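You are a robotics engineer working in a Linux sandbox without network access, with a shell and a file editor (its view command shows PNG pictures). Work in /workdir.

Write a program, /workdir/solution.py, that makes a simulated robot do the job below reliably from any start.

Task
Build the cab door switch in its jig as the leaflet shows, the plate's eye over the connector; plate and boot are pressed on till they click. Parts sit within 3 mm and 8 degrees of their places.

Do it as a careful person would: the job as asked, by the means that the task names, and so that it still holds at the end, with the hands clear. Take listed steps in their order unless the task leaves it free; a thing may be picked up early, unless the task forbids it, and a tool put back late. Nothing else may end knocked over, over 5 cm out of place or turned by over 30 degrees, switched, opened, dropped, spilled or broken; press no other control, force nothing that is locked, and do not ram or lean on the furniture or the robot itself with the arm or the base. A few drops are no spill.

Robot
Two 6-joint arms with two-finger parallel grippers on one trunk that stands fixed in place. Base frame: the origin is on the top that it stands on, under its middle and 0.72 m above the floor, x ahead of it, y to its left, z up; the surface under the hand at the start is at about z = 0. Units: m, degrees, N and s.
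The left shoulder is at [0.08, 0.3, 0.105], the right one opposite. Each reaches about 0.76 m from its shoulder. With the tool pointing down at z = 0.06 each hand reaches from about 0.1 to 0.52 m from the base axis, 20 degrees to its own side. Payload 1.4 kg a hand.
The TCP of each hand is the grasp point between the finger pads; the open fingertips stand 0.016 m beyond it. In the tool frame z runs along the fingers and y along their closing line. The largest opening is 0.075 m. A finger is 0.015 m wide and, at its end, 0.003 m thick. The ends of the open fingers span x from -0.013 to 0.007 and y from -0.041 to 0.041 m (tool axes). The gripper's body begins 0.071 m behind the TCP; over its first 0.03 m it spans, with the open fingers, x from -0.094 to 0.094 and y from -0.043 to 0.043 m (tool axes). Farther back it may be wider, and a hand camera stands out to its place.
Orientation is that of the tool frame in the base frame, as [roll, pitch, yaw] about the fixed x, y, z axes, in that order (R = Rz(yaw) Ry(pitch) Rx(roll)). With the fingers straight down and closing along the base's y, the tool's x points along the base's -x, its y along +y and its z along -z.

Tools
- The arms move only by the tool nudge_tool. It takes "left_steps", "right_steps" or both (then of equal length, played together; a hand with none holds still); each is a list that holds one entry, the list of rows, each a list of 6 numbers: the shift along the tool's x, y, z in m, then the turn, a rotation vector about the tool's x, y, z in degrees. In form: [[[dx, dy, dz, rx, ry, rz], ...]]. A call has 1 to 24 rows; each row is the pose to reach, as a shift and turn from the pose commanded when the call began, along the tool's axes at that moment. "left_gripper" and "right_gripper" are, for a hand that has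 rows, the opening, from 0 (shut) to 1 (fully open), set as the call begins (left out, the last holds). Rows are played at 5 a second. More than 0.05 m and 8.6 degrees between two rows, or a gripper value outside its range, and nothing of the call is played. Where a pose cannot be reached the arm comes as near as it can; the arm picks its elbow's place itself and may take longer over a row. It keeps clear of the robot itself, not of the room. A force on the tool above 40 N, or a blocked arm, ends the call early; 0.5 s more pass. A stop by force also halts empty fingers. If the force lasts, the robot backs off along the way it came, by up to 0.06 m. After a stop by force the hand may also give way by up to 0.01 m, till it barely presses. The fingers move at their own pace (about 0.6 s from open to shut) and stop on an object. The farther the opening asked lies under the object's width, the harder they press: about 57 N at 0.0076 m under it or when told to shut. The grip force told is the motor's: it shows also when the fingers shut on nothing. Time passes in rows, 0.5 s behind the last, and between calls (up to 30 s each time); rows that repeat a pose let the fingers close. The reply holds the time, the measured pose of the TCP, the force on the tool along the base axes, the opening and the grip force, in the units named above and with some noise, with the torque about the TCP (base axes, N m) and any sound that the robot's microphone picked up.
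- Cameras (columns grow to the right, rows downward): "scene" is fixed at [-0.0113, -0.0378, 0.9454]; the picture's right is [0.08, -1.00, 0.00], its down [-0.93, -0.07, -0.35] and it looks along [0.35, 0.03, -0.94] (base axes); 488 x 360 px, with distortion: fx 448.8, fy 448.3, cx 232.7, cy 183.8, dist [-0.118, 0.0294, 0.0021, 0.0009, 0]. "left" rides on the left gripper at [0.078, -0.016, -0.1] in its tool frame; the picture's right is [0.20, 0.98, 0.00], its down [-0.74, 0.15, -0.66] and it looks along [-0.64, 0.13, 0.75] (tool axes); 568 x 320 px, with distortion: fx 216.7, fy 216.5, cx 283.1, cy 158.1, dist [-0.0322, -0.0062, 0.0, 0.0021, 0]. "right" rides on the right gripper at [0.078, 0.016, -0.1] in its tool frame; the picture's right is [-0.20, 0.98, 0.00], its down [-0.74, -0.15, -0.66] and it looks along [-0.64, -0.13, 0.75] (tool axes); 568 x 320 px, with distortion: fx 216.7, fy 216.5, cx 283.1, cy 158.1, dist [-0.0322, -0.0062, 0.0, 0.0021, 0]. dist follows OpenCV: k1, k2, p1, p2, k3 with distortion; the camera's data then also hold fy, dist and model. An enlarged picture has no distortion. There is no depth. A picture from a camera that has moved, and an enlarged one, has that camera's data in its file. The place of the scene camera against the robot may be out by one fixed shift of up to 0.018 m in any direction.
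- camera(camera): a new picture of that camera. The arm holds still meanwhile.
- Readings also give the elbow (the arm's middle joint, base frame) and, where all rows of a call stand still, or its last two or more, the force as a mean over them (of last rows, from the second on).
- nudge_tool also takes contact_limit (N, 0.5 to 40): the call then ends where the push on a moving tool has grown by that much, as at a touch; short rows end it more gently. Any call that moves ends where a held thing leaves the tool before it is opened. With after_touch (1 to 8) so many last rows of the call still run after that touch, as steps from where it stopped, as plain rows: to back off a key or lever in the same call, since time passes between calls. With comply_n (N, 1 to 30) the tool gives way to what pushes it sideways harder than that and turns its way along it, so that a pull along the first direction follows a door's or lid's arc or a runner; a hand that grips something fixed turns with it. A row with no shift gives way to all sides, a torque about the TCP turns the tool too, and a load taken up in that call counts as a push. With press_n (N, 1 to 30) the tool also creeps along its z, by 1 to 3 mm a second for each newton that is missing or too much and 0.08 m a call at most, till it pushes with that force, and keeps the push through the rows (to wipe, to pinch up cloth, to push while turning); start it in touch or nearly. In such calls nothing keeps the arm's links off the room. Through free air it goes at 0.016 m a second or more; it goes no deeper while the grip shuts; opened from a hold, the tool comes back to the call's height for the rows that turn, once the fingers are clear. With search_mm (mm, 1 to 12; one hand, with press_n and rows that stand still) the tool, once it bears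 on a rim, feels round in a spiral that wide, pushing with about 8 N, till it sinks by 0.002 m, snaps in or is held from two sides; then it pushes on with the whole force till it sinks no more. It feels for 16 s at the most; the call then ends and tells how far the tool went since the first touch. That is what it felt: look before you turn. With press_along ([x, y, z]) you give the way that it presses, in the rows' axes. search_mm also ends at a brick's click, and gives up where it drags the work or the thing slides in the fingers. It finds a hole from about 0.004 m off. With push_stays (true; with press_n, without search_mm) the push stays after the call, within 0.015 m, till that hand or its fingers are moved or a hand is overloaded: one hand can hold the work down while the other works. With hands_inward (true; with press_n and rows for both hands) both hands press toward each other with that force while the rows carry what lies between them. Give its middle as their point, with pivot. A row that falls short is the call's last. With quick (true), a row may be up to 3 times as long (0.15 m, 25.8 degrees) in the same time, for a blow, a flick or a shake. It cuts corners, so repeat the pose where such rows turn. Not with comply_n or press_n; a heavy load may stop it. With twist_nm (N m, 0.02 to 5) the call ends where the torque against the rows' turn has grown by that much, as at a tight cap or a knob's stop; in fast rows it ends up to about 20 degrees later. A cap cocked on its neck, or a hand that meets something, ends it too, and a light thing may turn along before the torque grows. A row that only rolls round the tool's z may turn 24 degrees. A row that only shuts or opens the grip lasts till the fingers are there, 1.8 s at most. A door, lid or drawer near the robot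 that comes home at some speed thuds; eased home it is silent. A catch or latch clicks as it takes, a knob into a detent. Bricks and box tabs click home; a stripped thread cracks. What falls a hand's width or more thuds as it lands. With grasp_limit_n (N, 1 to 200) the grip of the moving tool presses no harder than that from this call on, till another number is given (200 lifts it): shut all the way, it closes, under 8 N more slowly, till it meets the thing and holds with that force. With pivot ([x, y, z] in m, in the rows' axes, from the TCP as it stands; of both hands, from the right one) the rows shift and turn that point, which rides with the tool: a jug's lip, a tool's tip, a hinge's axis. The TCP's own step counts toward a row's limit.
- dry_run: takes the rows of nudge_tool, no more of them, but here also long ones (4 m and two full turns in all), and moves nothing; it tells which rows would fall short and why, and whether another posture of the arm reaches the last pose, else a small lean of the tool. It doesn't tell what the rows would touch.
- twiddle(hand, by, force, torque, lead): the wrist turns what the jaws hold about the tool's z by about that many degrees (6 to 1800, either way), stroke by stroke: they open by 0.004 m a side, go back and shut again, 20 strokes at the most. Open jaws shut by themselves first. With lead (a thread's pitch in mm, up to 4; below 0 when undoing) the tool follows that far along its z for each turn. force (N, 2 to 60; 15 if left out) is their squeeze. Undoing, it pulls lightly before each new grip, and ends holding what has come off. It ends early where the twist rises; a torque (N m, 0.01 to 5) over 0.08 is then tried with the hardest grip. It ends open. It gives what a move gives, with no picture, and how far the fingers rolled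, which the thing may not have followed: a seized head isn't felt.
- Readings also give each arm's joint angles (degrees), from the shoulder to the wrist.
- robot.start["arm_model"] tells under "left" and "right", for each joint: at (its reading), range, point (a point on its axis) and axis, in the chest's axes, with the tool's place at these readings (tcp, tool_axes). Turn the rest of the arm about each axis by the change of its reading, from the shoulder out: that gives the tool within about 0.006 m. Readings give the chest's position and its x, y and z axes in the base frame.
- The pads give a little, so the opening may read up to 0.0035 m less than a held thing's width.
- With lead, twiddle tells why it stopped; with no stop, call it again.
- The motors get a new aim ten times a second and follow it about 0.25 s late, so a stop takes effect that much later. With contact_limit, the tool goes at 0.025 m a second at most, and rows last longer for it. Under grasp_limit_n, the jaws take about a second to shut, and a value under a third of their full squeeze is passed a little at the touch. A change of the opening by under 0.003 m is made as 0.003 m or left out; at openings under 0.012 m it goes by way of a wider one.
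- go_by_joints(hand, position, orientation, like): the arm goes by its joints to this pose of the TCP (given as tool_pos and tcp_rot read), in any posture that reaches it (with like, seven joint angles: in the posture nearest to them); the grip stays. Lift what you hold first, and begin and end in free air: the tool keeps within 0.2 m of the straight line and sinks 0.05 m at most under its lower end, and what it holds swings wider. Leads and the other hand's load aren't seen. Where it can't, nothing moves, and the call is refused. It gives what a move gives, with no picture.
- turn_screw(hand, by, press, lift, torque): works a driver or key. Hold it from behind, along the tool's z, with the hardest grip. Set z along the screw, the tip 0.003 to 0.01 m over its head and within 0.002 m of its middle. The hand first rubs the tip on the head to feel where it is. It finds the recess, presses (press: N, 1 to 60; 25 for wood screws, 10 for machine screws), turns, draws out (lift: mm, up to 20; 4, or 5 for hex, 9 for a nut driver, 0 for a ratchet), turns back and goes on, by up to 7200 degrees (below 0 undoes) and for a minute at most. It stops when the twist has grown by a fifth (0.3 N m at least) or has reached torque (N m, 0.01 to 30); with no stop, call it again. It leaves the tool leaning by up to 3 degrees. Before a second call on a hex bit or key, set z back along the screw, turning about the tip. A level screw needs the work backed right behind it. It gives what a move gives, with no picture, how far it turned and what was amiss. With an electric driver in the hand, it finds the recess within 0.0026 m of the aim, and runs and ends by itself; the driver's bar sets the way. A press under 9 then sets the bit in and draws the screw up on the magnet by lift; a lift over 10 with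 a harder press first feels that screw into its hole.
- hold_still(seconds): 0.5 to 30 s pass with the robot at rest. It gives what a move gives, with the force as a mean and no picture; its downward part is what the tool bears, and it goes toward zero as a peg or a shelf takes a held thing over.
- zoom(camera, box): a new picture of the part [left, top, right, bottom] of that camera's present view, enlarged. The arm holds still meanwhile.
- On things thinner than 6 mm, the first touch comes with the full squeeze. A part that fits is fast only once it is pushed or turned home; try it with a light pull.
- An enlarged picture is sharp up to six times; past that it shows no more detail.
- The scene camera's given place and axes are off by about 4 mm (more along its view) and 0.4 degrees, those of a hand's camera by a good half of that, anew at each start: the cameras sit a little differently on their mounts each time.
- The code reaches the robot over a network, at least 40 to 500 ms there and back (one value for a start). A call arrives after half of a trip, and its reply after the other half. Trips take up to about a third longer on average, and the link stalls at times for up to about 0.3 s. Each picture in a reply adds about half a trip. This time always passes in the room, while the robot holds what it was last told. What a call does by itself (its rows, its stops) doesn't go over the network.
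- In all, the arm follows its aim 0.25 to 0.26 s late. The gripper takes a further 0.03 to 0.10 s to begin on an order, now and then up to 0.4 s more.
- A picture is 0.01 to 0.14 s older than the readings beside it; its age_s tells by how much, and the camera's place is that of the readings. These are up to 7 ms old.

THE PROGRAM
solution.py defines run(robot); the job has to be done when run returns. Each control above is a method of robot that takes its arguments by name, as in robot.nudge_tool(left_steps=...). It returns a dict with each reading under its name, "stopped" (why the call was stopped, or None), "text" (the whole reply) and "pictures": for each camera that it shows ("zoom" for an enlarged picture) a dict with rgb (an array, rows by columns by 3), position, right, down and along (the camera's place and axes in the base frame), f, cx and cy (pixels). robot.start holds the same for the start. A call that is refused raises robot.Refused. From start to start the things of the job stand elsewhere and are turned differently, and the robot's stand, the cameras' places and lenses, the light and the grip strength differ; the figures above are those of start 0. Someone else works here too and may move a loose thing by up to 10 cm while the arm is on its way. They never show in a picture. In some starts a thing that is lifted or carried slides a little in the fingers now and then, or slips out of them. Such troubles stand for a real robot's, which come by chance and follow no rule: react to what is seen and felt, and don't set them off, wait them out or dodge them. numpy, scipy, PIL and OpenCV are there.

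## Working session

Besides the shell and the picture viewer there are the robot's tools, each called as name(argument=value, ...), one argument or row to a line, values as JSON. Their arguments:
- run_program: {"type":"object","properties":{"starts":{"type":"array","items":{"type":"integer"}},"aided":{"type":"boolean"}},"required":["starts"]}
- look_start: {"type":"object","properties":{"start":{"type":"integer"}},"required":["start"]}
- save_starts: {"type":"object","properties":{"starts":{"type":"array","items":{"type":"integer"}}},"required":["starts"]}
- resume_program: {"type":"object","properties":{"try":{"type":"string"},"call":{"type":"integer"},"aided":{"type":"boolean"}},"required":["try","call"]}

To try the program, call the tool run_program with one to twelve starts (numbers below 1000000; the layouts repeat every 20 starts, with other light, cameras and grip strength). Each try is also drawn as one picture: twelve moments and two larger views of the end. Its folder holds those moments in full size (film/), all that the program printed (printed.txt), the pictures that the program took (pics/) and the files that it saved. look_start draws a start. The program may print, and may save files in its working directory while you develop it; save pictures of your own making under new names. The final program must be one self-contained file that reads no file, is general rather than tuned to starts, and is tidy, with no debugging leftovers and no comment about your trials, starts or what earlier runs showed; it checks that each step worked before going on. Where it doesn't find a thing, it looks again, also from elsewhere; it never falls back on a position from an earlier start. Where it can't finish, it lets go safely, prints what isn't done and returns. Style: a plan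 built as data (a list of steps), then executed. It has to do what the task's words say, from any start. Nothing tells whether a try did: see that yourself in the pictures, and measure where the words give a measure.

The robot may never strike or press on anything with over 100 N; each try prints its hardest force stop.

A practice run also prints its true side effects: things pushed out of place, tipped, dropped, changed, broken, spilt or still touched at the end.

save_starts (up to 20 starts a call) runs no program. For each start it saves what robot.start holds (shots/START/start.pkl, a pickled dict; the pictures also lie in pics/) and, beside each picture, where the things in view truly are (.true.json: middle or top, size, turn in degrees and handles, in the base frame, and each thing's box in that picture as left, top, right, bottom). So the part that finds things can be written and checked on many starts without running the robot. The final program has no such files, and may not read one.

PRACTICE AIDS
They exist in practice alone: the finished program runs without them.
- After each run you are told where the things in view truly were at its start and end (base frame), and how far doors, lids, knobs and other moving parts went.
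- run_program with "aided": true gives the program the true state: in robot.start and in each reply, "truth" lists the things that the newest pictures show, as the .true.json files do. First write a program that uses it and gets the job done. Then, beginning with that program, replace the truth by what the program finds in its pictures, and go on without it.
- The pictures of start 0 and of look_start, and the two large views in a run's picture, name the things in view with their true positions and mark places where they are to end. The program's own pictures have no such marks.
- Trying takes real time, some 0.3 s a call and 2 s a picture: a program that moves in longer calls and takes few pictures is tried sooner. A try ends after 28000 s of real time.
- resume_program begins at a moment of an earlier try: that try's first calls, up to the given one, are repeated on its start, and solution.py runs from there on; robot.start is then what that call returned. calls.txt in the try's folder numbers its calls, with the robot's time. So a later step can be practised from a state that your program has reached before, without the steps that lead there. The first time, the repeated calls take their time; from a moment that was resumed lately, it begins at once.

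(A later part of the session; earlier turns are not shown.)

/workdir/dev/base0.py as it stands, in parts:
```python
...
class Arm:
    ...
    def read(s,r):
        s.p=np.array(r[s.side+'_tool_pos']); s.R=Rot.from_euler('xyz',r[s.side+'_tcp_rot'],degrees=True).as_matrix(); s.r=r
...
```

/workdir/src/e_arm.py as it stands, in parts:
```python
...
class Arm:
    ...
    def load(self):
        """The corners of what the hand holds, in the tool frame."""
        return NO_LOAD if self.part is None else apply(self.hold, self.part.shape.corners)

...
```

```bash
cd /workdir && export OMP_NUM_THREADS=1 OPENBLAS_NUM_THREADS=1; python3 - <<'EOF'
exec(open('/workdir/dev/fake.py').read())
L=load('016_start104')
for i in (235,236,237,238):
    e=L[i]; print(i,len(e['kw']['left_steps'][0]),e['r']['left_joint angles'],e['r']['left_tool_pos'],e['r']['left_tcp_rot'],e['r']['left_contact_force'],e['r']['left_opening'])
print(L[237]['r']['text'][:900]); print(L[153]['r']['text'][:1200])
print(np.array(L[0]['r']['arm_model']['left']['range']))
L=load('016_start110')
for i,e in enumerate(L):
    if 'clock' not in e['r']: print(i,e['tag'],e['kw'],e['r'].keys(),e['r']['text'][:500])
EOF
```

```text
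235 6 [52.2, 11.5, 0.0, 108.9, 60.1, 89.4, -10.1] [0.2296, 0.091, 0.0516] [-179.3, -0.4, 117.7] [0.0, -0.2, -0.9] 0.0336
236 24 [26.9, 31.2, 0.0, 91.5, 63.5, 24.1, 37.6] [0.2967, -0.0026, 0.1363] [-121.8, -39.8, 172.0] [0.0, 0.4, 0.0] 0.0336
237 24 [28.0, 35.1, 0.0, 102.8, 22.8, 4.0, 82.6] [0.3243, -0.0318, 0.1378] [-98.3, -63.1, 160.7] [-0.4, -0.7, -0.9] 0.0336
238 24 [49.9, 20.6, 0.0, 96.6, 61.7, 66.7, 15.6] [0.2076, 0.0056, 0.071] [-157.2, -5.0, 144.4] [-0.7, -0.6, -0.4] 0.0
clock: 507.3
left_tool_pos: [0.3243, -0.0318, 0.1378]
left_tcp_rot: [-98.3, -63.1, 160.7]
left_contact_force: [-0.4, -0.7, -0.9]
left_moment: [0.03, -0.04, 0.05]
left_opening: 0.0336
left_grasp_force: 43.2
left_joint angles: [28.0, 35.1, 0.0, 102.8, 22.8, 4.0, 82.6]
left_elbow: [0.2122, 0.219, 0.321]
left hand out of reach, approached as far as the arm can: row 8 (row 8: joint 5 at its end (1 is at the shoulder); short by 0.003 m and 1.0 degrees)
right_tool_pos: [0.2148, -0.3305, 0.1344]
right_tcp_rot: [178.3, -2.0, 179.6]
right_contact_force: [-0.4, -1.3, 0.3]
right_moment: [0.03, -0.01, 0.03]
right_opening: 0.0465
right_grasp_force: 0.0
right_joint angles: [-9.9, -13.4, 0.0, 114.6, 81.1, 88.7, -9.5]
right_elbow: [0.019, -0.2931, 0.3619]
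left joints allow a turn about the tool's z of: [220.0, -40.0]
chest position: [-0.0001, 0.0001, 0.1049]
chest axes: [[1.0, 0.0, 0.0], [0.0, 1.0, 0.0],
clock: 295.0
left_tool_pos: [0.2178, 0.3353, 0.1349]
left_tcp_rot: [179.9, -0.2, 177.6]
left_contact_force: [0.1, 0.6, 0.2]
left_moment: [0.0, 0.02, 0.04]
left_opening: 0.0749
left_grasp_force: 0.0
left_joint angles: [-9.3, -14.7, 0.0, 115.1, 79.7, 90.1, -11.7]
left_elbow: [0.0141, 0.292, 0.36]
right_tool_pos: [0.2616, -0.0627, 0.0737]
right_tcp_rot: [-174.6, -1.8, -161.4]
right_contact_force: [-1.4, -1.1, 0.0]
right_moment: [0.0, 0.0, -0.01]
right_opening: 0.0
right_grasp_force: 42.0
right_joint angles: [47.8, 21.7, 0.0, 90.9, 71.6, 93.8, 29.2]
right_elbow: [0.1391, -0.2129, 0.35]
right joints allow a turn about the tool's z of: [90.0, -150.0]
chest position: [-0.0001, 0.0001, 0.1049]
chest axes: [[1.0, 0.0, 0.0], [0.0, 1.0, 0.0], [0.0, 0.0, 1.0]]
stopped in row 15 (right hand): the held thing left the tool; the commanded pose is now the measured one
[[-148.  173.]
 [ -88.  118.]
 [   0.    0.]
 [   2.  175.]
 [ -88.   88.]
 [   2.  178.]
 [-118.  118.]]
5 zoom {'camera': 'left', 'box': [156.07687649497703, 83.33048771915199, 402.1627842022307, 221.97043572323852]} dict_keys(['stopped', 'text', '2.26 times; it has an f, cx and cy of its own', 'truth', 'pictures']) 2.26 times; it has an f, cx and cy of its own
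6 zoom {'camera': 'left', 'box': [22.72, 0.0, 306.72, 160.0]} dict_keys(['stopped', 'text', '1.72 times; it has an f, cx and cy of its own', 'truth', 'pictures']) 1.72 times; it has an f, cx and cy of its own
7 zoom {'camera': 'left', 'box': [261.28000000000003, 0.0, 545.28, 160.0]} dict_keys(['stopped', 'text', '1.76 times; it has an f, cx and cy of its own', 'truth', 'pictures']) 1.76 times; it has an f, cx and cy of its own
9 zoom {'camera': 'left', 'box': [22.72, 0.0, 306.72, 160.0]} dict_keys(['stopped', 'text', '1.72 times; it has an f, cx and cy of its own', 'truth', 'pictures']) 1.72 times; it has an f, cx and cy of its own
10 zoom {'camera': 'left', 'box': [261.28000000000003, 0.0, 545.28, 160.0]} dict_keys(['stopped', 'text', '1.76 times; it has an f, cx and cy of its own', 'truth', 'pictures']) 1.76 times; it has an f, cx and cy of its own
12 zoom {'camera': 'left', 'box': [22.72, 0.0, 306.72, 160.0]} dict_keys(['stopped', 'text', '1.72 times; it has an f, cx and cy of its own', 'truth', 'pictures']) 1.72 times; it has an f, cx and cy of its own
13 zoom {'camera': 'left', 'box': [261.28000000000003, 0.0, 545.28, 160.0]} dict_keys(['stopped', 'text', '1.76 times; it has an f, cx and cy of its own', 'truth', 'pictures']) 1.76 times; it has an f, cx and cy of its own
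18 zoom {'camera': 'right', 'box': [165.5569385948097, 83.6827217867261, 409.7935161083276, 221.2807936253277]} dict_keys(['stopped', 'text', '2.28 times; it has an f, cx and cy of its own', 'truth', 'pictures']) 2.28 times; it has an f, cx and cy of its own
19 zoom {'camera': 'right', 'box': [22.72, 0.0, 306.72, 160.0]} dict_keys(['stopped', 'text', '1.72 times; it has an f, cx and cy of its own', 'truth', 'pictures']) 1.72 times; it has an f, cx and cy of its own
20 zoom {'camera': 'right', 'box': [261.28000000000003, 0.0, 545.28, 160.0]} dict_keys(['stopped', 'text', '1.76 times; it has an f, cx and cy of its own', 'truth', 'pictures']) 1.76 times; it has an f, cx and cy of its own
22 zoom {'camera': 'right', 'box': [22.72, 0.0, 306.72, 160.0]} dict_keys(['stopped', 'text', '1.72 times; it has an f, cx and cy of its own', 'truth', 'pictures']) 1.72 times; it has an f, cx and cy of its own
23 zoom {'camera': 'right', 'box': [261.28000000000003, 0.0, 545.28, 160.0]} dict_keys(['stopped', 'text', '1.76 times; it has an f, cx and cy of its own', 'truth', 'pictures']) 1.76 times; it has an f, cx and cy of its own
25 zoom {'camera': 'right', 'box': [22.72, 0.0, 306.72, 160.0]} dict_keys(['stopped', 'text', '1.72 times; it has an f, cx and cy of its own', 'truth', 'pictures']) 1.72 times; it has an f, cx and cy of its own
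26 zoom {'camera': 'right', 'box': [261.28000000000003, 0.0, 545.28, 160.0]} dict_keys(['stopped', 'text', '1.76 times; it has an f, cx and cy of its own', 'truth', 'pictures']) 1.76 times; it has an f, cx and cy of its own
28 zoom {'camera': 'right', 'box': [154.9637216497316, 0.0, 443.0781614106495, 162.31799423150304]} dict_keys(['stopped', 'text', '1.88 times; it has an f, cx and cy of its own', 'truth', 'pictures']) 1.88 times; it has an f, cx and cy of its own
30 zoom {'camera': 'right', 'box': [119.86469515016583, 3.6330837681909287, 455.6163255862533, 192.788931901198]} dict_keys(['stopped', 'text', '1.61 times; it has an f, cx and cy of its own', 'truth', 'pictures']) 1.61 times; it has an f, cx and cy of its own
32 zoom {'camera': 'right', 'box': [135.2464647270753, 3.1721718545707347, 436.4380127138389, 172.85755100204318]} dict_keys(['stopped', 'text', '1.80 times; it has an f, cx and cy of its own', 'truth', 'pictures']) 1.80 times; it has an f, cx and cy of its own
36 zoom {'camera': 'left', 'box': [134.844280864012, 0.0, 432.6205475532987, 167.76127700804886]} dict_keys(['stopped', 'text', '1.81 times; it has an f, cx and cy of its own', 'truth', 'pictures']) 1.81 times; it has an f, cx and cy of its own
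38 zoom {'camera': 'left', 'box': [121.66323613563438, 15.631686739715093, 425.8419595129576, 186.9999816001789]} dict_keys(['stopped', 'text', '1.78 times; it has an f, cx and cy of its own', 'truth', 'pictures']) 1.78 times; it has an f, cx and cy of its own
40 zoom {'camera': 'left', 'box': [113.27962616197419, 0.0, 432.0808837607917, 179.60634230919297]} dict_keys(['stopped', 'text', '1.68 times; it has an f, cx and cy of its own', 'truth', 'pictures']) 1.68 times; it has an f, cx and cy of its own
43 zoom {'camera': 'left', 'box': [212.50603882765864, 29.17132185592584, 477.35461032590655, 178.38178467184014]} dict_keys(['stopped', 'text', '2.04 times; it has an f, cx and cy of its own', 'truth', 'pictures']) 2.04 times; it has an f, cx and cy of its own
48 zoom {'camera': 'right', 'box': [22.72, 0.0, 306.72, 160.0]} dict_keys(['stopped', 'text', '1.72 times; it has an f, cx and cy of its own', 'truth', 'pictures']) 1.72 times; it has an f, cx and cy of its own
49 zoom {'camera': 'right', 'box': [261.28000000000003, 0.0, 545.28, 160.0]} dict_keys(['stopped', 'text', '1.76 times; it has an f, cx and cy of its own', 'truth', 'pictures']) 1.76 times; it has an f, cx and cy of its own
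51 zoom {'camera': 'right', 'box': [22.72, 0.0, 306.72, 160.0]} dict_keys(['stopped', 'text', '1.72 times; it has an f, cx and cy of its own', 'truth', 'pictures']) 1.72 times; it has an f, cx and cy of its own
52 zoom {'camera': 'right', 'box': [261.28000000000003, 0.0, 545.28, 160.0]} dict_keys(['stopped', 'text', '1.76 times; it has an f, cx and cy of its own', 'truth', 'pictures']) 1.76 times; it has an f, cx and cy of its own
54 zoom {'camera': 'right', 'box': [22.72, 0.0, 306.72, 160.0]} dict_keys(['stopped', 'text', '1.72 times; it has an f, cx and cy of its own', 'truth', 'pictures']) 1.72 times; it has an f, cx and cy of its own
55 zoom {'camera': 'right', 'box': [261.28000000000003, 0.0, 545.28, 160.0]} dict_keys(['stopped', 'text', '1.76 times; it has an f, cx and cy of its own', 'truth', 'pictures']) 1.76 times; it has an f, cx and cy of its own
60 zoom {'camera': 'left', 'box': [22.72, 0.0, 306.72, 160.0]} dict_keys(['stopped', 'text', '1.72 times; it has an f, cx and cy of its own', 'truth', 'pictures']) 1.72 times; it has an f, cx and cy of its own
61 zoom {'camera': 'left', 'box': [261.28000000000003, 0.0, 545.28, 160.0]} dict_keys(['stopped', 'text', '1.76 times; it has an f, cx and cy of its own', 'truth', 'pictures']) 1.76 times; it has an f, cx and cy of its own
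63 zoom {'camera': 'left', 'box': [22.72, 0.0, 306.72, 160.0]} dict_keys(['stopped', 'text', '1.72 times; it has an f, cx and cy of its own', 'truth', 'pictures']) 1.72 times; it has an f, cx and cy of its own
64 zoom {'camera': 'left', 'box': [261.28000000000003, 0.0, 545.28, 160.0]} dict_keys(['stopped', 'text', '1.76 times; it has an f, cx and cy of its own', 'truth', 'pictures']) 1.76 times; it has an f, cx and cy of its own
66 zoom {'camera': 'left', 'box': [22.72, 0.0, 306.72, 160.0]} dict_keys(['stopped', 'text', '1.72 times; it has an f, cx and cy of its own', 'truth', 'pictures']) 1.72 times; it has an f, cx and cy of its own
67 zoom {'camera': 'left', 'box': [261.28000000000003, 0.0, 545.28, 160.0]} dict_keys(['stopped', 'text', '1.76 times; it has an f, cx and cy of its own', 'truth', 'pictures']) 1.76 times; it has an f, cx and cy of its own
69 zoom {'camera': 'left', 'box': [75.73514328415934, 0.0, 356.3700999352358, 158.10420093018394]} dict_keys(['stopped', 'text', '1.86 times; it has an f, cx and cy of its own', 'truth', 'pictures']) 1.86 times; it has an f, cx and cy of its own
71 zoom {'camera': 'left', 'box': [180.2574829810851, 52.00965882173796, 386.9693893689564, 168.46707087124292]} dict_keys(['stopped', 'text', '2.69 times; it has an f, cx and cy of its own', 'truth', 'pictures']) 2.69 times; it has an f, cx and cy of its own
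73 zoom {'camera': 'left', 'box': [195.27711733956468, 66.41120875344316, 353.3867439893693, 155.4870547533331]} dict_keys(['stopped', 'text', '3.53 times; it has an f, cx and cy of its own', 'truth', 'pictures']) 3.53 times; it has an f, cx and cy of its own
75 zoom {'camera': 'left', 'box': [191.32480213572603, 68.49333423419066, 354.0423321364616, 160.165182121929]} dict_keys(['stopped', 'text', '3.43 times; it has an f, cx and cy of its own', 'truth', 'pictures']) 3.43 times; it has an f, cx and cy of its own
77 zoom {'camera': 'left', 'box': [188.94105169660918, 75.03280383115204, 357.31663800428225, 169.8922890749115]} dict_keys(['stopped', 'text', '3.32 times; it has an f, cx and cy of its own', 'truth', 'pictures']) 3.32 times; it has an f, cx and cy of its own
79 zoom {'camera': 'left', 'box': [183.85425757421018, 79.16672253780712, 362.2116844385458, 179.6497799261652]} dict_keys(['stopped', 'text', '3.13 times; it has an f, cx and cy of its own', 'truth', 'pictures']) 3.13 times; it has an f, cx and cy of its own
86 zoom {'camera': 'left', 'box': [147.86988780106864, 33.47771850270095, 406.29042437643943, 179.06675319305072]} dict_keys(['stopped', 'text', '2.13 times; it has an f, cx and cy of its own', 'truth', 'pictures']) 2.13 times; it has an f, cx and cy of its own
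87 zoom {'camera': 'right', 'box': [232.1422507996641, 58.564392897480644, 364.8944180623438, 133.3543462849058]} dict_keys(['stopped', 'text', '4.20 times; it has an f, cx and cy of its own', 'truth', 'pictures']) 4.20 times; it has an f, cx and cy of its own
89 zoom {'camera': 'left', 'box': [149.91517175544016, 33.96571671469886, 408.06341919454246, 179.4013490747565]} dict_keys(['stopped', 'text', '2.13 times; it has an f, cx and cy of its own', 'truth', 'pictures']) 2.13 times; it has an f, cx and cy of its own
90 zoom {'camera': 'right', 'box': [234.58480746505685, 56.71446266079712, 360.3242974718326, 127.55361196038908]} dict_keys(['stopped', 'text', '4.43 times; it has an f, cx and cy of its own', 'truth', 'pictures']) 4.43 times; it has an f, cx and cy of its own
97 zoom {'camera': 'right', 'box': [246.32160462851908, 56.839002465665644, 348.3141845740842, 114.29961088570234]} dict_keys(['stopped', 'text', '5.45 times; it has an f, cx and cy of its own', 'truth', 'pictures']) 5.45 times; it has an f, cx and cy of its own
98 zoom {'camera': 'left', 'box': [178.92599030939436, 30.73809929034485, 372.18751974410577, 139.61783418314002]} dict_keys(['stopped', 'text', '2.85 times; it has an f, cx and cy of its own', 'truth', 'pictures']) 2.85 times; it has an f, cx and cy of its own
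102 zoom {'camera': 'left', 'box': [232.56491306784932, 40.285420150258204, 449.04300605594364, 162.24490915763528]} dict_keys(['stopped', 'text', '2.53 times; it has an f, cx and cy of its own', 'truth', 'pictures']) 2.53 times; it has an f, cx and cy of its own
104 zoom {'camera': 'left', 'box': [209.57833652301355, 56.3520594940524, 354.4630450572536, 137.9772474006665]} dict_keys(['stopped', 'text', '3.84 times; it has an f, cx and cy of its own', 'truth', 'pictures']) 3.84 times; it has an f, cx and cy of its own
106 zoom {'camera': 'left', 'box': [228.12246027616456, 87.11249349251725, 335.682989255571, 147.70997460767583]} dict_keys(['stopped', 'text', '5.22 times; it has an f, cx and cy of its own', 'truth', 'pictures']) 5.22 times; it has an f, cx and cy of its own
108 zoom {'camera': 'left', 'box': [225.16607484032707, 86.34810711940895, 336.9199455267043, 149.3080342666637]} dict_keys(['stopped', 'text', '5.02 times; it has an f, cx and cy of its own', 'truth', 'pictures']) 5.02 times; it has an f, cx and cy of its own
110 zoom {'camera': 'left', 'box': [224.01631483883187, 93.18028193425377, 338.25908584965174, 157.54240644739173]} dict_keys(['stopped', 'text', '4.92 times; it has an f, cx and cy of its own', 'truth', 'pictures']) 4.92 times; it has an f, cx and cy of its own
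112 zoom {'camera': 'left', 'box': [221.53303594568456, 94.69217008611218, 340.4420237605233, 161.68314913672555]} dict_keys(['stopped', 'text', '4.72 times; it has an f, cx and cy of its own', 'truth', 'pictures']) 4.72 times; it has an f, cx and cy of its own
114 zoom {'camera': 'left', 'box': [219.85109010046128, 98.3701239390922, 340.9613254154372, 166.60124242640256]} dict_keys(['stopped', 'text', '4.65 times; it has an f, cx and cy of its own', 'truth', 'pictures']) 4.65 times; it has an f, cx and cy of its own
120 zoom {'camera': 'left', 'box': [149.44446608210373, 29.053329627524363, 392.4161458971661, 165.9387830444609]} dict_keys(['stopped', 'text', '2.26 times; it has an f, cx and cy of its own', 'truth', 'pictures']) 2.26 times; it has an f, cx and cy of its own
121 zoom {'camera': 'right', 'box': [230.68764927989747, 57.081367025037366, 367.87345291271964, 134.36914371958508]} dict_keys(['stopped', 'text', '4.07 times; it has an f, cx and cy of its own', 'truth', 'pictures']) 4.07 times; it has an f, cx and cy of its own
123 zoom {'camera': 'left', 'box': [150.1891988438286, 28.968844743951735, 395.74390485034786, 167.30952418424428]} dict_keys(['stopped', 'text', '2.23 times; it has an f, cx and cy of its own', 'truth', 'pictures']) 2.23 times; it has an f, cx and cy of its own
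124 zoom {'camera': 'right', 'box': [231.57907273076347, 55.282082886243614, 364.15589454153593, 129.9732501035802]} dict_keys(['stopped', 'text', '4.20 times; it has an f, cx and cy of its own', 'truth', 'pictures']) 4.20 times; it has an f, cx and cy of its own
126 zoom {'camera': 'left', 'box': [145.58779532935978, 23.8441971794486, 400.56419308369846, 167.49287197062534]} dict_keys(['stopped', 'text', '2.14 times; it has an f, cx and cy of its own', 'truth', 'pictures']) 2.14 times; it has an f, cx and cy of its own
127 zoom {'camera': 'right', 'box': [230.93226667850814, 55.409313566318325, 364.6282425368692, 130.73099010624006]} dict_keys(['stopped', 'text', '4.17 times; it has an f, cx and cy of its own', 'truth', 'pictures']) 4.17 times; it has an f, cx and cy of its own
132 zoom {'camera': 'right', 'box': [250.35263152045087, 54.469890014862266, 345.0192981871175, 107.80322334819559]} dict_keys(['stopped', 'text', '5.88 times; it has an f, cx and cy of its own', 'truth', 'pictures']) 5.88 times; it has an f, cx and cy of its own
133 zoom {'camera': 'left', 'box': [175.19260730349998, 23.824630904633494, 369.9121623069315, 133.52578865304565]} dict_keys(['stopped', 'text', '2.81 times; it has an f, cx and cy of its own', 'truth', 'pictures']) 2.81 times; it has an f, cx and cy of its own
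137 zoom {'camera': 'left', 'box': [97.81151461614223, 10.510443112299754, 336.1095498659623, 144.7628573375505]} dict_keys(['stopped', 'text', '2.22 times; it has an f, cx and cy of its own', 'truth', 'pictures']) 2.22 times; it has an f, cx and cy of its own
139 zoom {'camera': 'left', 'box': [203.08819918665324, 63.2030954501582, 358.08137527275414, 150.52319465359534]} dict_keys(['stopped', 'text', '3.60 times; it has an f, cx and cy of its own', 'truth', 'pictures']) 3.60 times; it has an f, cx and cy of its own
141 zoom {'camera': 'left', 'box': [227.71992496042398, 85.12889586232234, 334.3381153035718, 145.195481971138]} dict_keys(['stopped', 'text', '5.26 times; it has an f, cx and cy of its own', 'truth', 'pictures']) 5.26 times; it has an f, cx and cy of its own
143 zoom {'camera': 'left', 'box': [227.09355364352615, 85.21800976996974, 337.1357797983159, 147.2136301388654]} dict_keys(['stopped', 'text', '5.10 times; it has an f, cx and cy of its own', 'truth', 'pictures']) 5.10 times; it has an f, cx and cy of its own
145 zoom {'camera': 'left', 'box': [224.99869892022886, 90.17861958046853, 337.15902301758945, 153.36753456489703]} dict_keys(['stopped', 'text', '5.00 times; it has an f, cx and cy of its own', 'truth', 'pictures']) 5.00 times; it has an f, cx and cy of its own
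147 zoom {'camera': 'left', 'box': [221.33032422238256, 96.42956432028818, 341.63665720177534, 164.20778008332633]} dict_keys(['stopped', 'text', '4.67 times; it has an f, cx and cy of its own', 'truth', 'pictures']) 4.67 times; it has an f, cx and cy of its own
153 zoom {'camera': 'left', 'box': [145.46317381541826, 23.975290340259335, 394.46384318132766, 164.257357588659]} dict_keys(['stopped', 'text', '2.20 times; it has an f, cx and cy of its own', 'truth', 'pictures']) 2.20 times; it has an f, cx and cy of its own
154 zoom {'camera': 'right', 'box': [225.59912014744378, 57.121259144063345, 373.10539557371266, 140.2233861447782]} dict_keys(['stopped', 'text', '3.78 times; it has an f, cx and cy of its own', 'truth', 'pictures']) 3.78 times; it has an f, cx and cy of its own
156 zoom {'camera': 'left', 'box': [151.3910059472371, 24.753337196341704, 395.5572409619981, 162.3117794581789]} dict_keys(['stopped', 'text', '2.25 times; it has an f, cx and cy of its own', 'truth', 'pictures']) 2.25 times; it has an f, cx and cy of its own
157 zoom {'camera': 'right', 'box': [228.27277856858223, 55.05528527267572, 367.5945013068365, 133.54639667450908]} dict_keys(['stopped', 'text', '4.00 times; it has an f, cx and cy of its own', 'truth', 'pictures']) 4.00 times; it has an f, cx and cy of its own
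159 zoom {'camera': 'left', 'box': [152.5933290978062, 26.712640159285257, 393.0532661289384, 162.18302721907807]} dict_keys(['stopped', 'text', '2.28 times; it has an f, cx and cy of its own', 'truth', 'pictures']) 2.28 times; it has an f, cx and cy of its own
160 zoom {'camera': 'right', 'box': [228.44924195940422, 55.328648893136716, 367.1888027502261, 133.4917817330364]} dict_keys(['stopped', 'text', '4.01 times; it has an f, cx and cy of its own', 'truth', 'pictures']) 4.01 times; it has an f, cx and cy of its own
162 zoom {'camera': 'left', 'box': [150.81349669802063, 25.203901884377558, 394.09359876970274, 162.26311431912805]} dict_keys(['stopped', 'text', '2.25 times; it has an f, cx and cy of its own', 'truth', 'pictures']) 2.25 times; it has an f, cx and cy of its own
163 zoom {'camera': 'right', 'box': [229.08935396238564, 55.598763439215624, 366.27252599070573, 132.88505753967766]} dict_keys(['stopped', 'text', '4.07 times; it has an f, cx and cy of its own', 'truth', 'pictures']) 4.07 times; it has an f, cx and cy of its own
165 zoom {'camera': 'left', 'box': [154.24119869024472, 27.0858501581954, 394.2725184872535, 162.31476271989047]} dict_keys(['stopped', 'text', '2.29 times; it has an f, cx and cy of its own', 'truth', 'pictures']) 2.29 times; it has an f, cx and cy of its own
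166 zoom {'camera': 'right', 'box': [228.21173964049115, 55.70235777454972, 366.99667560837986, 133.89105409448703]} dict_keys(['stopped', 'text', '4.02 times; it has an f, cx and cy of its own', 'truth', 'pictures']) 4.02 times; it has an f, cx and cy of its own
171 zoom {'camera': 'right', 'box': [239.84412966779996, 55.99254506199322, 355.1970931527085, 120.98013012391351]} dict_keys(['stopped', 'text', '4.83 times; it has an f, cx and cy of its own', 'truth', 'pictures']) 4.83 times; it has an f, cx and cy of its own
172 zoom {'camera': 'left', 'box': [176.4911116432881, 24.7097653107353, 368.517986956716, 132.8939204168919]} dict_keys(['stopped', 'text', '2.86 times; it has an f, cx and cy of its own', 'truth', 'pictures']) 2.86 times; it has an f, cx and cy of its own
176 zoom {'camera': 'left', 'box': [200.24550872277493, 7.36696840606551, 495.9464324416051, 173.9590381068149]} dict_keys(['stopped', 'text', '1.79 times; it has an f, cx and cy of its own', 'truth', 'pictures']) 1.79 times; it has an f, cx and cy of its own
178 zoom {'camera': 'left', 'box': [153.61357216438915, 0.0, 398.04702642753415, 137.70898831726478]} dict_keys(['stopped', 'text', '2.21 times; it has an f, cx and cy of its own', 'truth', 'pictures']) 2.21 times; it has an f, cx and cy of its own
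180 zoom {'camera': 'left', 'box': [200.242393404424, 86.95146554244873, 370.54569658196976, 182.8969884593759]} dict_keys(['stopped', 'text', '3.29 times; it has an f, cx and cy of its own', 'truth', 'pictures']) 3.29 times; it has an f, cx and cy of its own
182 zoom {'camera': 'left', 'box': [197.09101496062362, 84.08897567854822, 371.182766568646, 182.16883573940592]} dict_keys(['stopped', 'text', '3.22 times; it has an f, cx and cy of its own', 'truth', 'pictures']) 3.22 times; it has an f, cx and cy of its own
184 zoom {'camera': 'left', 'box': [196.7671035895771, 86.51609985843817, 371.90821082277967, 185.187146187003]} dict_keys(['stopped', 'text', '3.20 times; it has an f, cx and cy of its own', 'truth', 'pictures']) 3.20 times; it has an f, cx and cy of its own
186 zoom {'camera': 'left', 'box': [190.61871463417884, 94.27529653635494, 371.7893620268165, 196.34326689840432]} dict_keys(['stopped', 'text', '3.09 times; it has an f, cx and cy of its own', 'truth', 'pictures']) 3.09 times; it has an f, cx and cy of its own
188 zoom {'camera': 'left', 'box': [195.9038025202051, 104.03197010183682, 376.09007826778316, 205.54536488920473]} dict_keys(['stopped', 'text', '3.11 times; it has an f, cx and cy of its own', 'truth', 'pictures']) 3.11 times; it has an f, cx and cy of its own
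190 zoom {'camera': 'left', 'box': [191.94002270708154, 97.111101249905, 375.136556005706, 200.32041578434132]} dict_keys(['stopped', 'text', '3.06 times; it has an f, cx and cy of its own', 'truth', 'pictures']) 3.06 times; it has an f, cx and cy of its own
195 zoom {'camera': 'left', 'box': [127.20604408326352, 15.819083571694165, 455.4357205789291, 200.73721117488603]} dict_keys(['stopped', 'text', '1.66 times; it has an f, cx and cy of its own', 'truth', 'pictures']) 1.66 times; it has an f, cx and cy of its own
196 zoom {'camera': 'right', 'box': [236.18165106908674, 62.49082006235317, 362.5355246242032, 133.67610093847514]} dict_keys(['stopped', 'text', '4.42 times; it has an f, cx and cy of its own', 'truth', 'pictures']) 4.42 times; it has an f, cx and cy of its own
198 zoom {'camera': 'left', 'box': [119.2691059926093, 11.946564054773546, 455.9589589828978, 201.63098827465438]} dict_keys(['stopped', 'text', '1.61 times; it has an f, cx and cy of its own', 'truth', 'pictures']) 1.61 times; it has an f, cx and cy of its own
199 zoom {'camera': 'right', 'box': [236.175133689149, 59.42095565535726, 359.9004038020072, 129.1253331837281]} dict_keys(['stopped', 'text', '4.51 times; it has an f, cx and cy of its own', 'truth', 'pictures']) 4.51 times; it has an f, cx and cy of its own
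212 zoom {'camera': 'right', 'box': [250.6509373983253, 59.653566686631414, 345.31760406499194, 112.98690001996474]} dict_keys(['stopped', 'text', '5.89 times; it has an f, cx and cy of its own', 'truth', 'pictures']) 5.89 times; it has an f, cx and cy of its own
213 zoom {'camera': 'left', 'box': [165.03264752239124, 19.627329763969755, 418.47405414090645, 162.41122081665438]} dict_keys(['stopped', 'text', '2.17 times; it has an f, cx and cy of its own', 'truth', 'pictures']) 2.17 times; it has an f, cx and cy of its own
217 zoom {'camera': 'right', 'box': [114.82757337474015, 32.74648639490184, 337.94962478432467, 158.44905056931566]} dict_keys(['stopped', 'text', '2.43 times; it has an f, cx and cy of its own', 'truth', 'pictures']) 2.43 times; it has an f, cx and cy of its own
219 zoom {'camera': 'right', 'box': [205.50757704496692, 50.00005304205641, 361.69536187320597, 137.99317125514884]} dict_keys(['stopped', 'text', '3.56 times; it has an f, cx and cy of its own', 'truth', 'pictures']) 3.56 times; it has an f, cx and cy of its own
221 zoom {'camera': 'right', 'box': [223.038232506854, 74.53213361509381, 343.88920351357, 142.6171877033845]} dict_keys(['stopped', 'text', '4.63 times; it has an f, cx and cy of its own', 'truth', 'pictures']) 4.63 times; it has an f, cx and cy of its own
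223 zoom {'camera': 'right', 'box': [220.86119257869518, 78.24641589688576, 345.73535080316947, 148.59805433320932]} dict_keys(['stopped', 'text', '4.48 times; it has an f, cx and cy of its own', 'truth', 'pictures']) 4.48 times; it has an f, cx and cy of its own
225 zoom {'camera': 'right', 'box': [219.00918520217544, 83.91554683418425, 350.1673024251461, 157.80744386120998]} dict_keys(['stopped', 'text', '4.28 times; it has an f, cx and cy of its own', 'truth', 'pictures']) 4.28 times; it has an f, cx and cy of its own
227 zoom {'camera': 'right', 'box': [214.30938929555984, 96.08195736505425, 355.94184324203, 175.87488916588254]} dict_keys(['stopped', 'text', '3.97 times; it has an f, cx and cy of its own', 'truth', 'pictures']) 3.97 times; it has an f, cx and cy of its own
232 zoom {'camera': 'right', 'box': [116.71499643251587, 0.0, 428.2762639686809, 175.52747466826196]} dict_keys(['stopped', 'text', '1.72 times; it has an f, cx and cy of its own', 'truth', 'pictures']) 1.72 times; it has an f, cx and cy of its own
233 zoom {'camera': 'left', 'box': [187.7881514940775, 58.63317561015302, 341.86408498172773, 145.43651842009677]} dict_keys(['stopped', 'text', '3.60 times; it has an f, cx and cy of its own', 'truth', 'pictures']) 3.60 times; it has an f, cx and cy of its own
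235 zoom {'camera': 'right', 'box': [115.88993768068983, 0.0, 428.37747191638573, 176.04931506236392]} dict_keys(['stopped', 'text', '1.72 times; it has an f, cx and cy of its own', 'truth', 'pictures']) 1.72 times; it has an f, cx and cy of its own
236 zoom {'camera': 'left', 'box': [192.21683757207768, 57.12663436559595, 339.0275834689038, 139.83691374408951]} dict_keys(['stopped', 'text', '3.78 times; it has an f, cx and cy of its own', 'truth', 'pictures']) 3.78 times; it has an f, cx and cy of its own
241 zoom {'camera': 'right', 'box': [158.93088128434044, 0.0, 387.84325196342684, 128.96471587554163]} dict_keys(['stopped', 'text', '2.36 times; it has an f, cx and cy of its own', 'truth', 'pictures']) 2.36 times; it has an f, cx and cy of its own
242 zoom {'camera': 'left', 'box': [207.86821490438422, 56.94777778728881, 323.72399337588297, 122.21863889799235]} dict_keys(['stopped', 'text', '4.79 times; it has an f, cx and cy of its own', 'truth', 'pictures']) 4.79 times; it has an f, cx and cy of its own
244 zoom {'camera': 'right', 'box': [162.80677998764784, 19.64082049488374, 392.39717945592633, 148.98752442067442]} dict_keys(['stopped', 'text', '2.38 times; it has an f, cx and cy of its own', 'truth', 'pictures']) 2.38 times; it has an f, cx and cy of its own
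246 zoom {'camera': 'right', 'box': [164.91781524600987, 19.35055828149612, 395.57692817443404, 149.29935429750972]} dict_keys(['stopped', 'text', '2.38 times; it has an f, cx and cy of its own', 'truth', 'pictures']) 2.38 times; it has an f, cx and cy of its own
255 zoom {'camera': 'right', 'box': [165.06364633610025, 10.8521332134776, 381.69923473192335, 132.90035202802582]} dict_keys(['stopped', 'text', '2.51 times; it has an f, cx and cy of its own', 'truth', 'pictures']) 2.51 times; it has an f, cx and cy of its own
256 zoom {'camera': 'left', 'box': [208.05441963926148, 57.84417782129549, 323.22805947914037, 122.73073547756528]} dict_keys(['stopped', 'text', '4.81 times; it has an f, cx and cy of its own', 'truth', 'pictures']) 4.81 times; it has an f, cx and cy of its own
```

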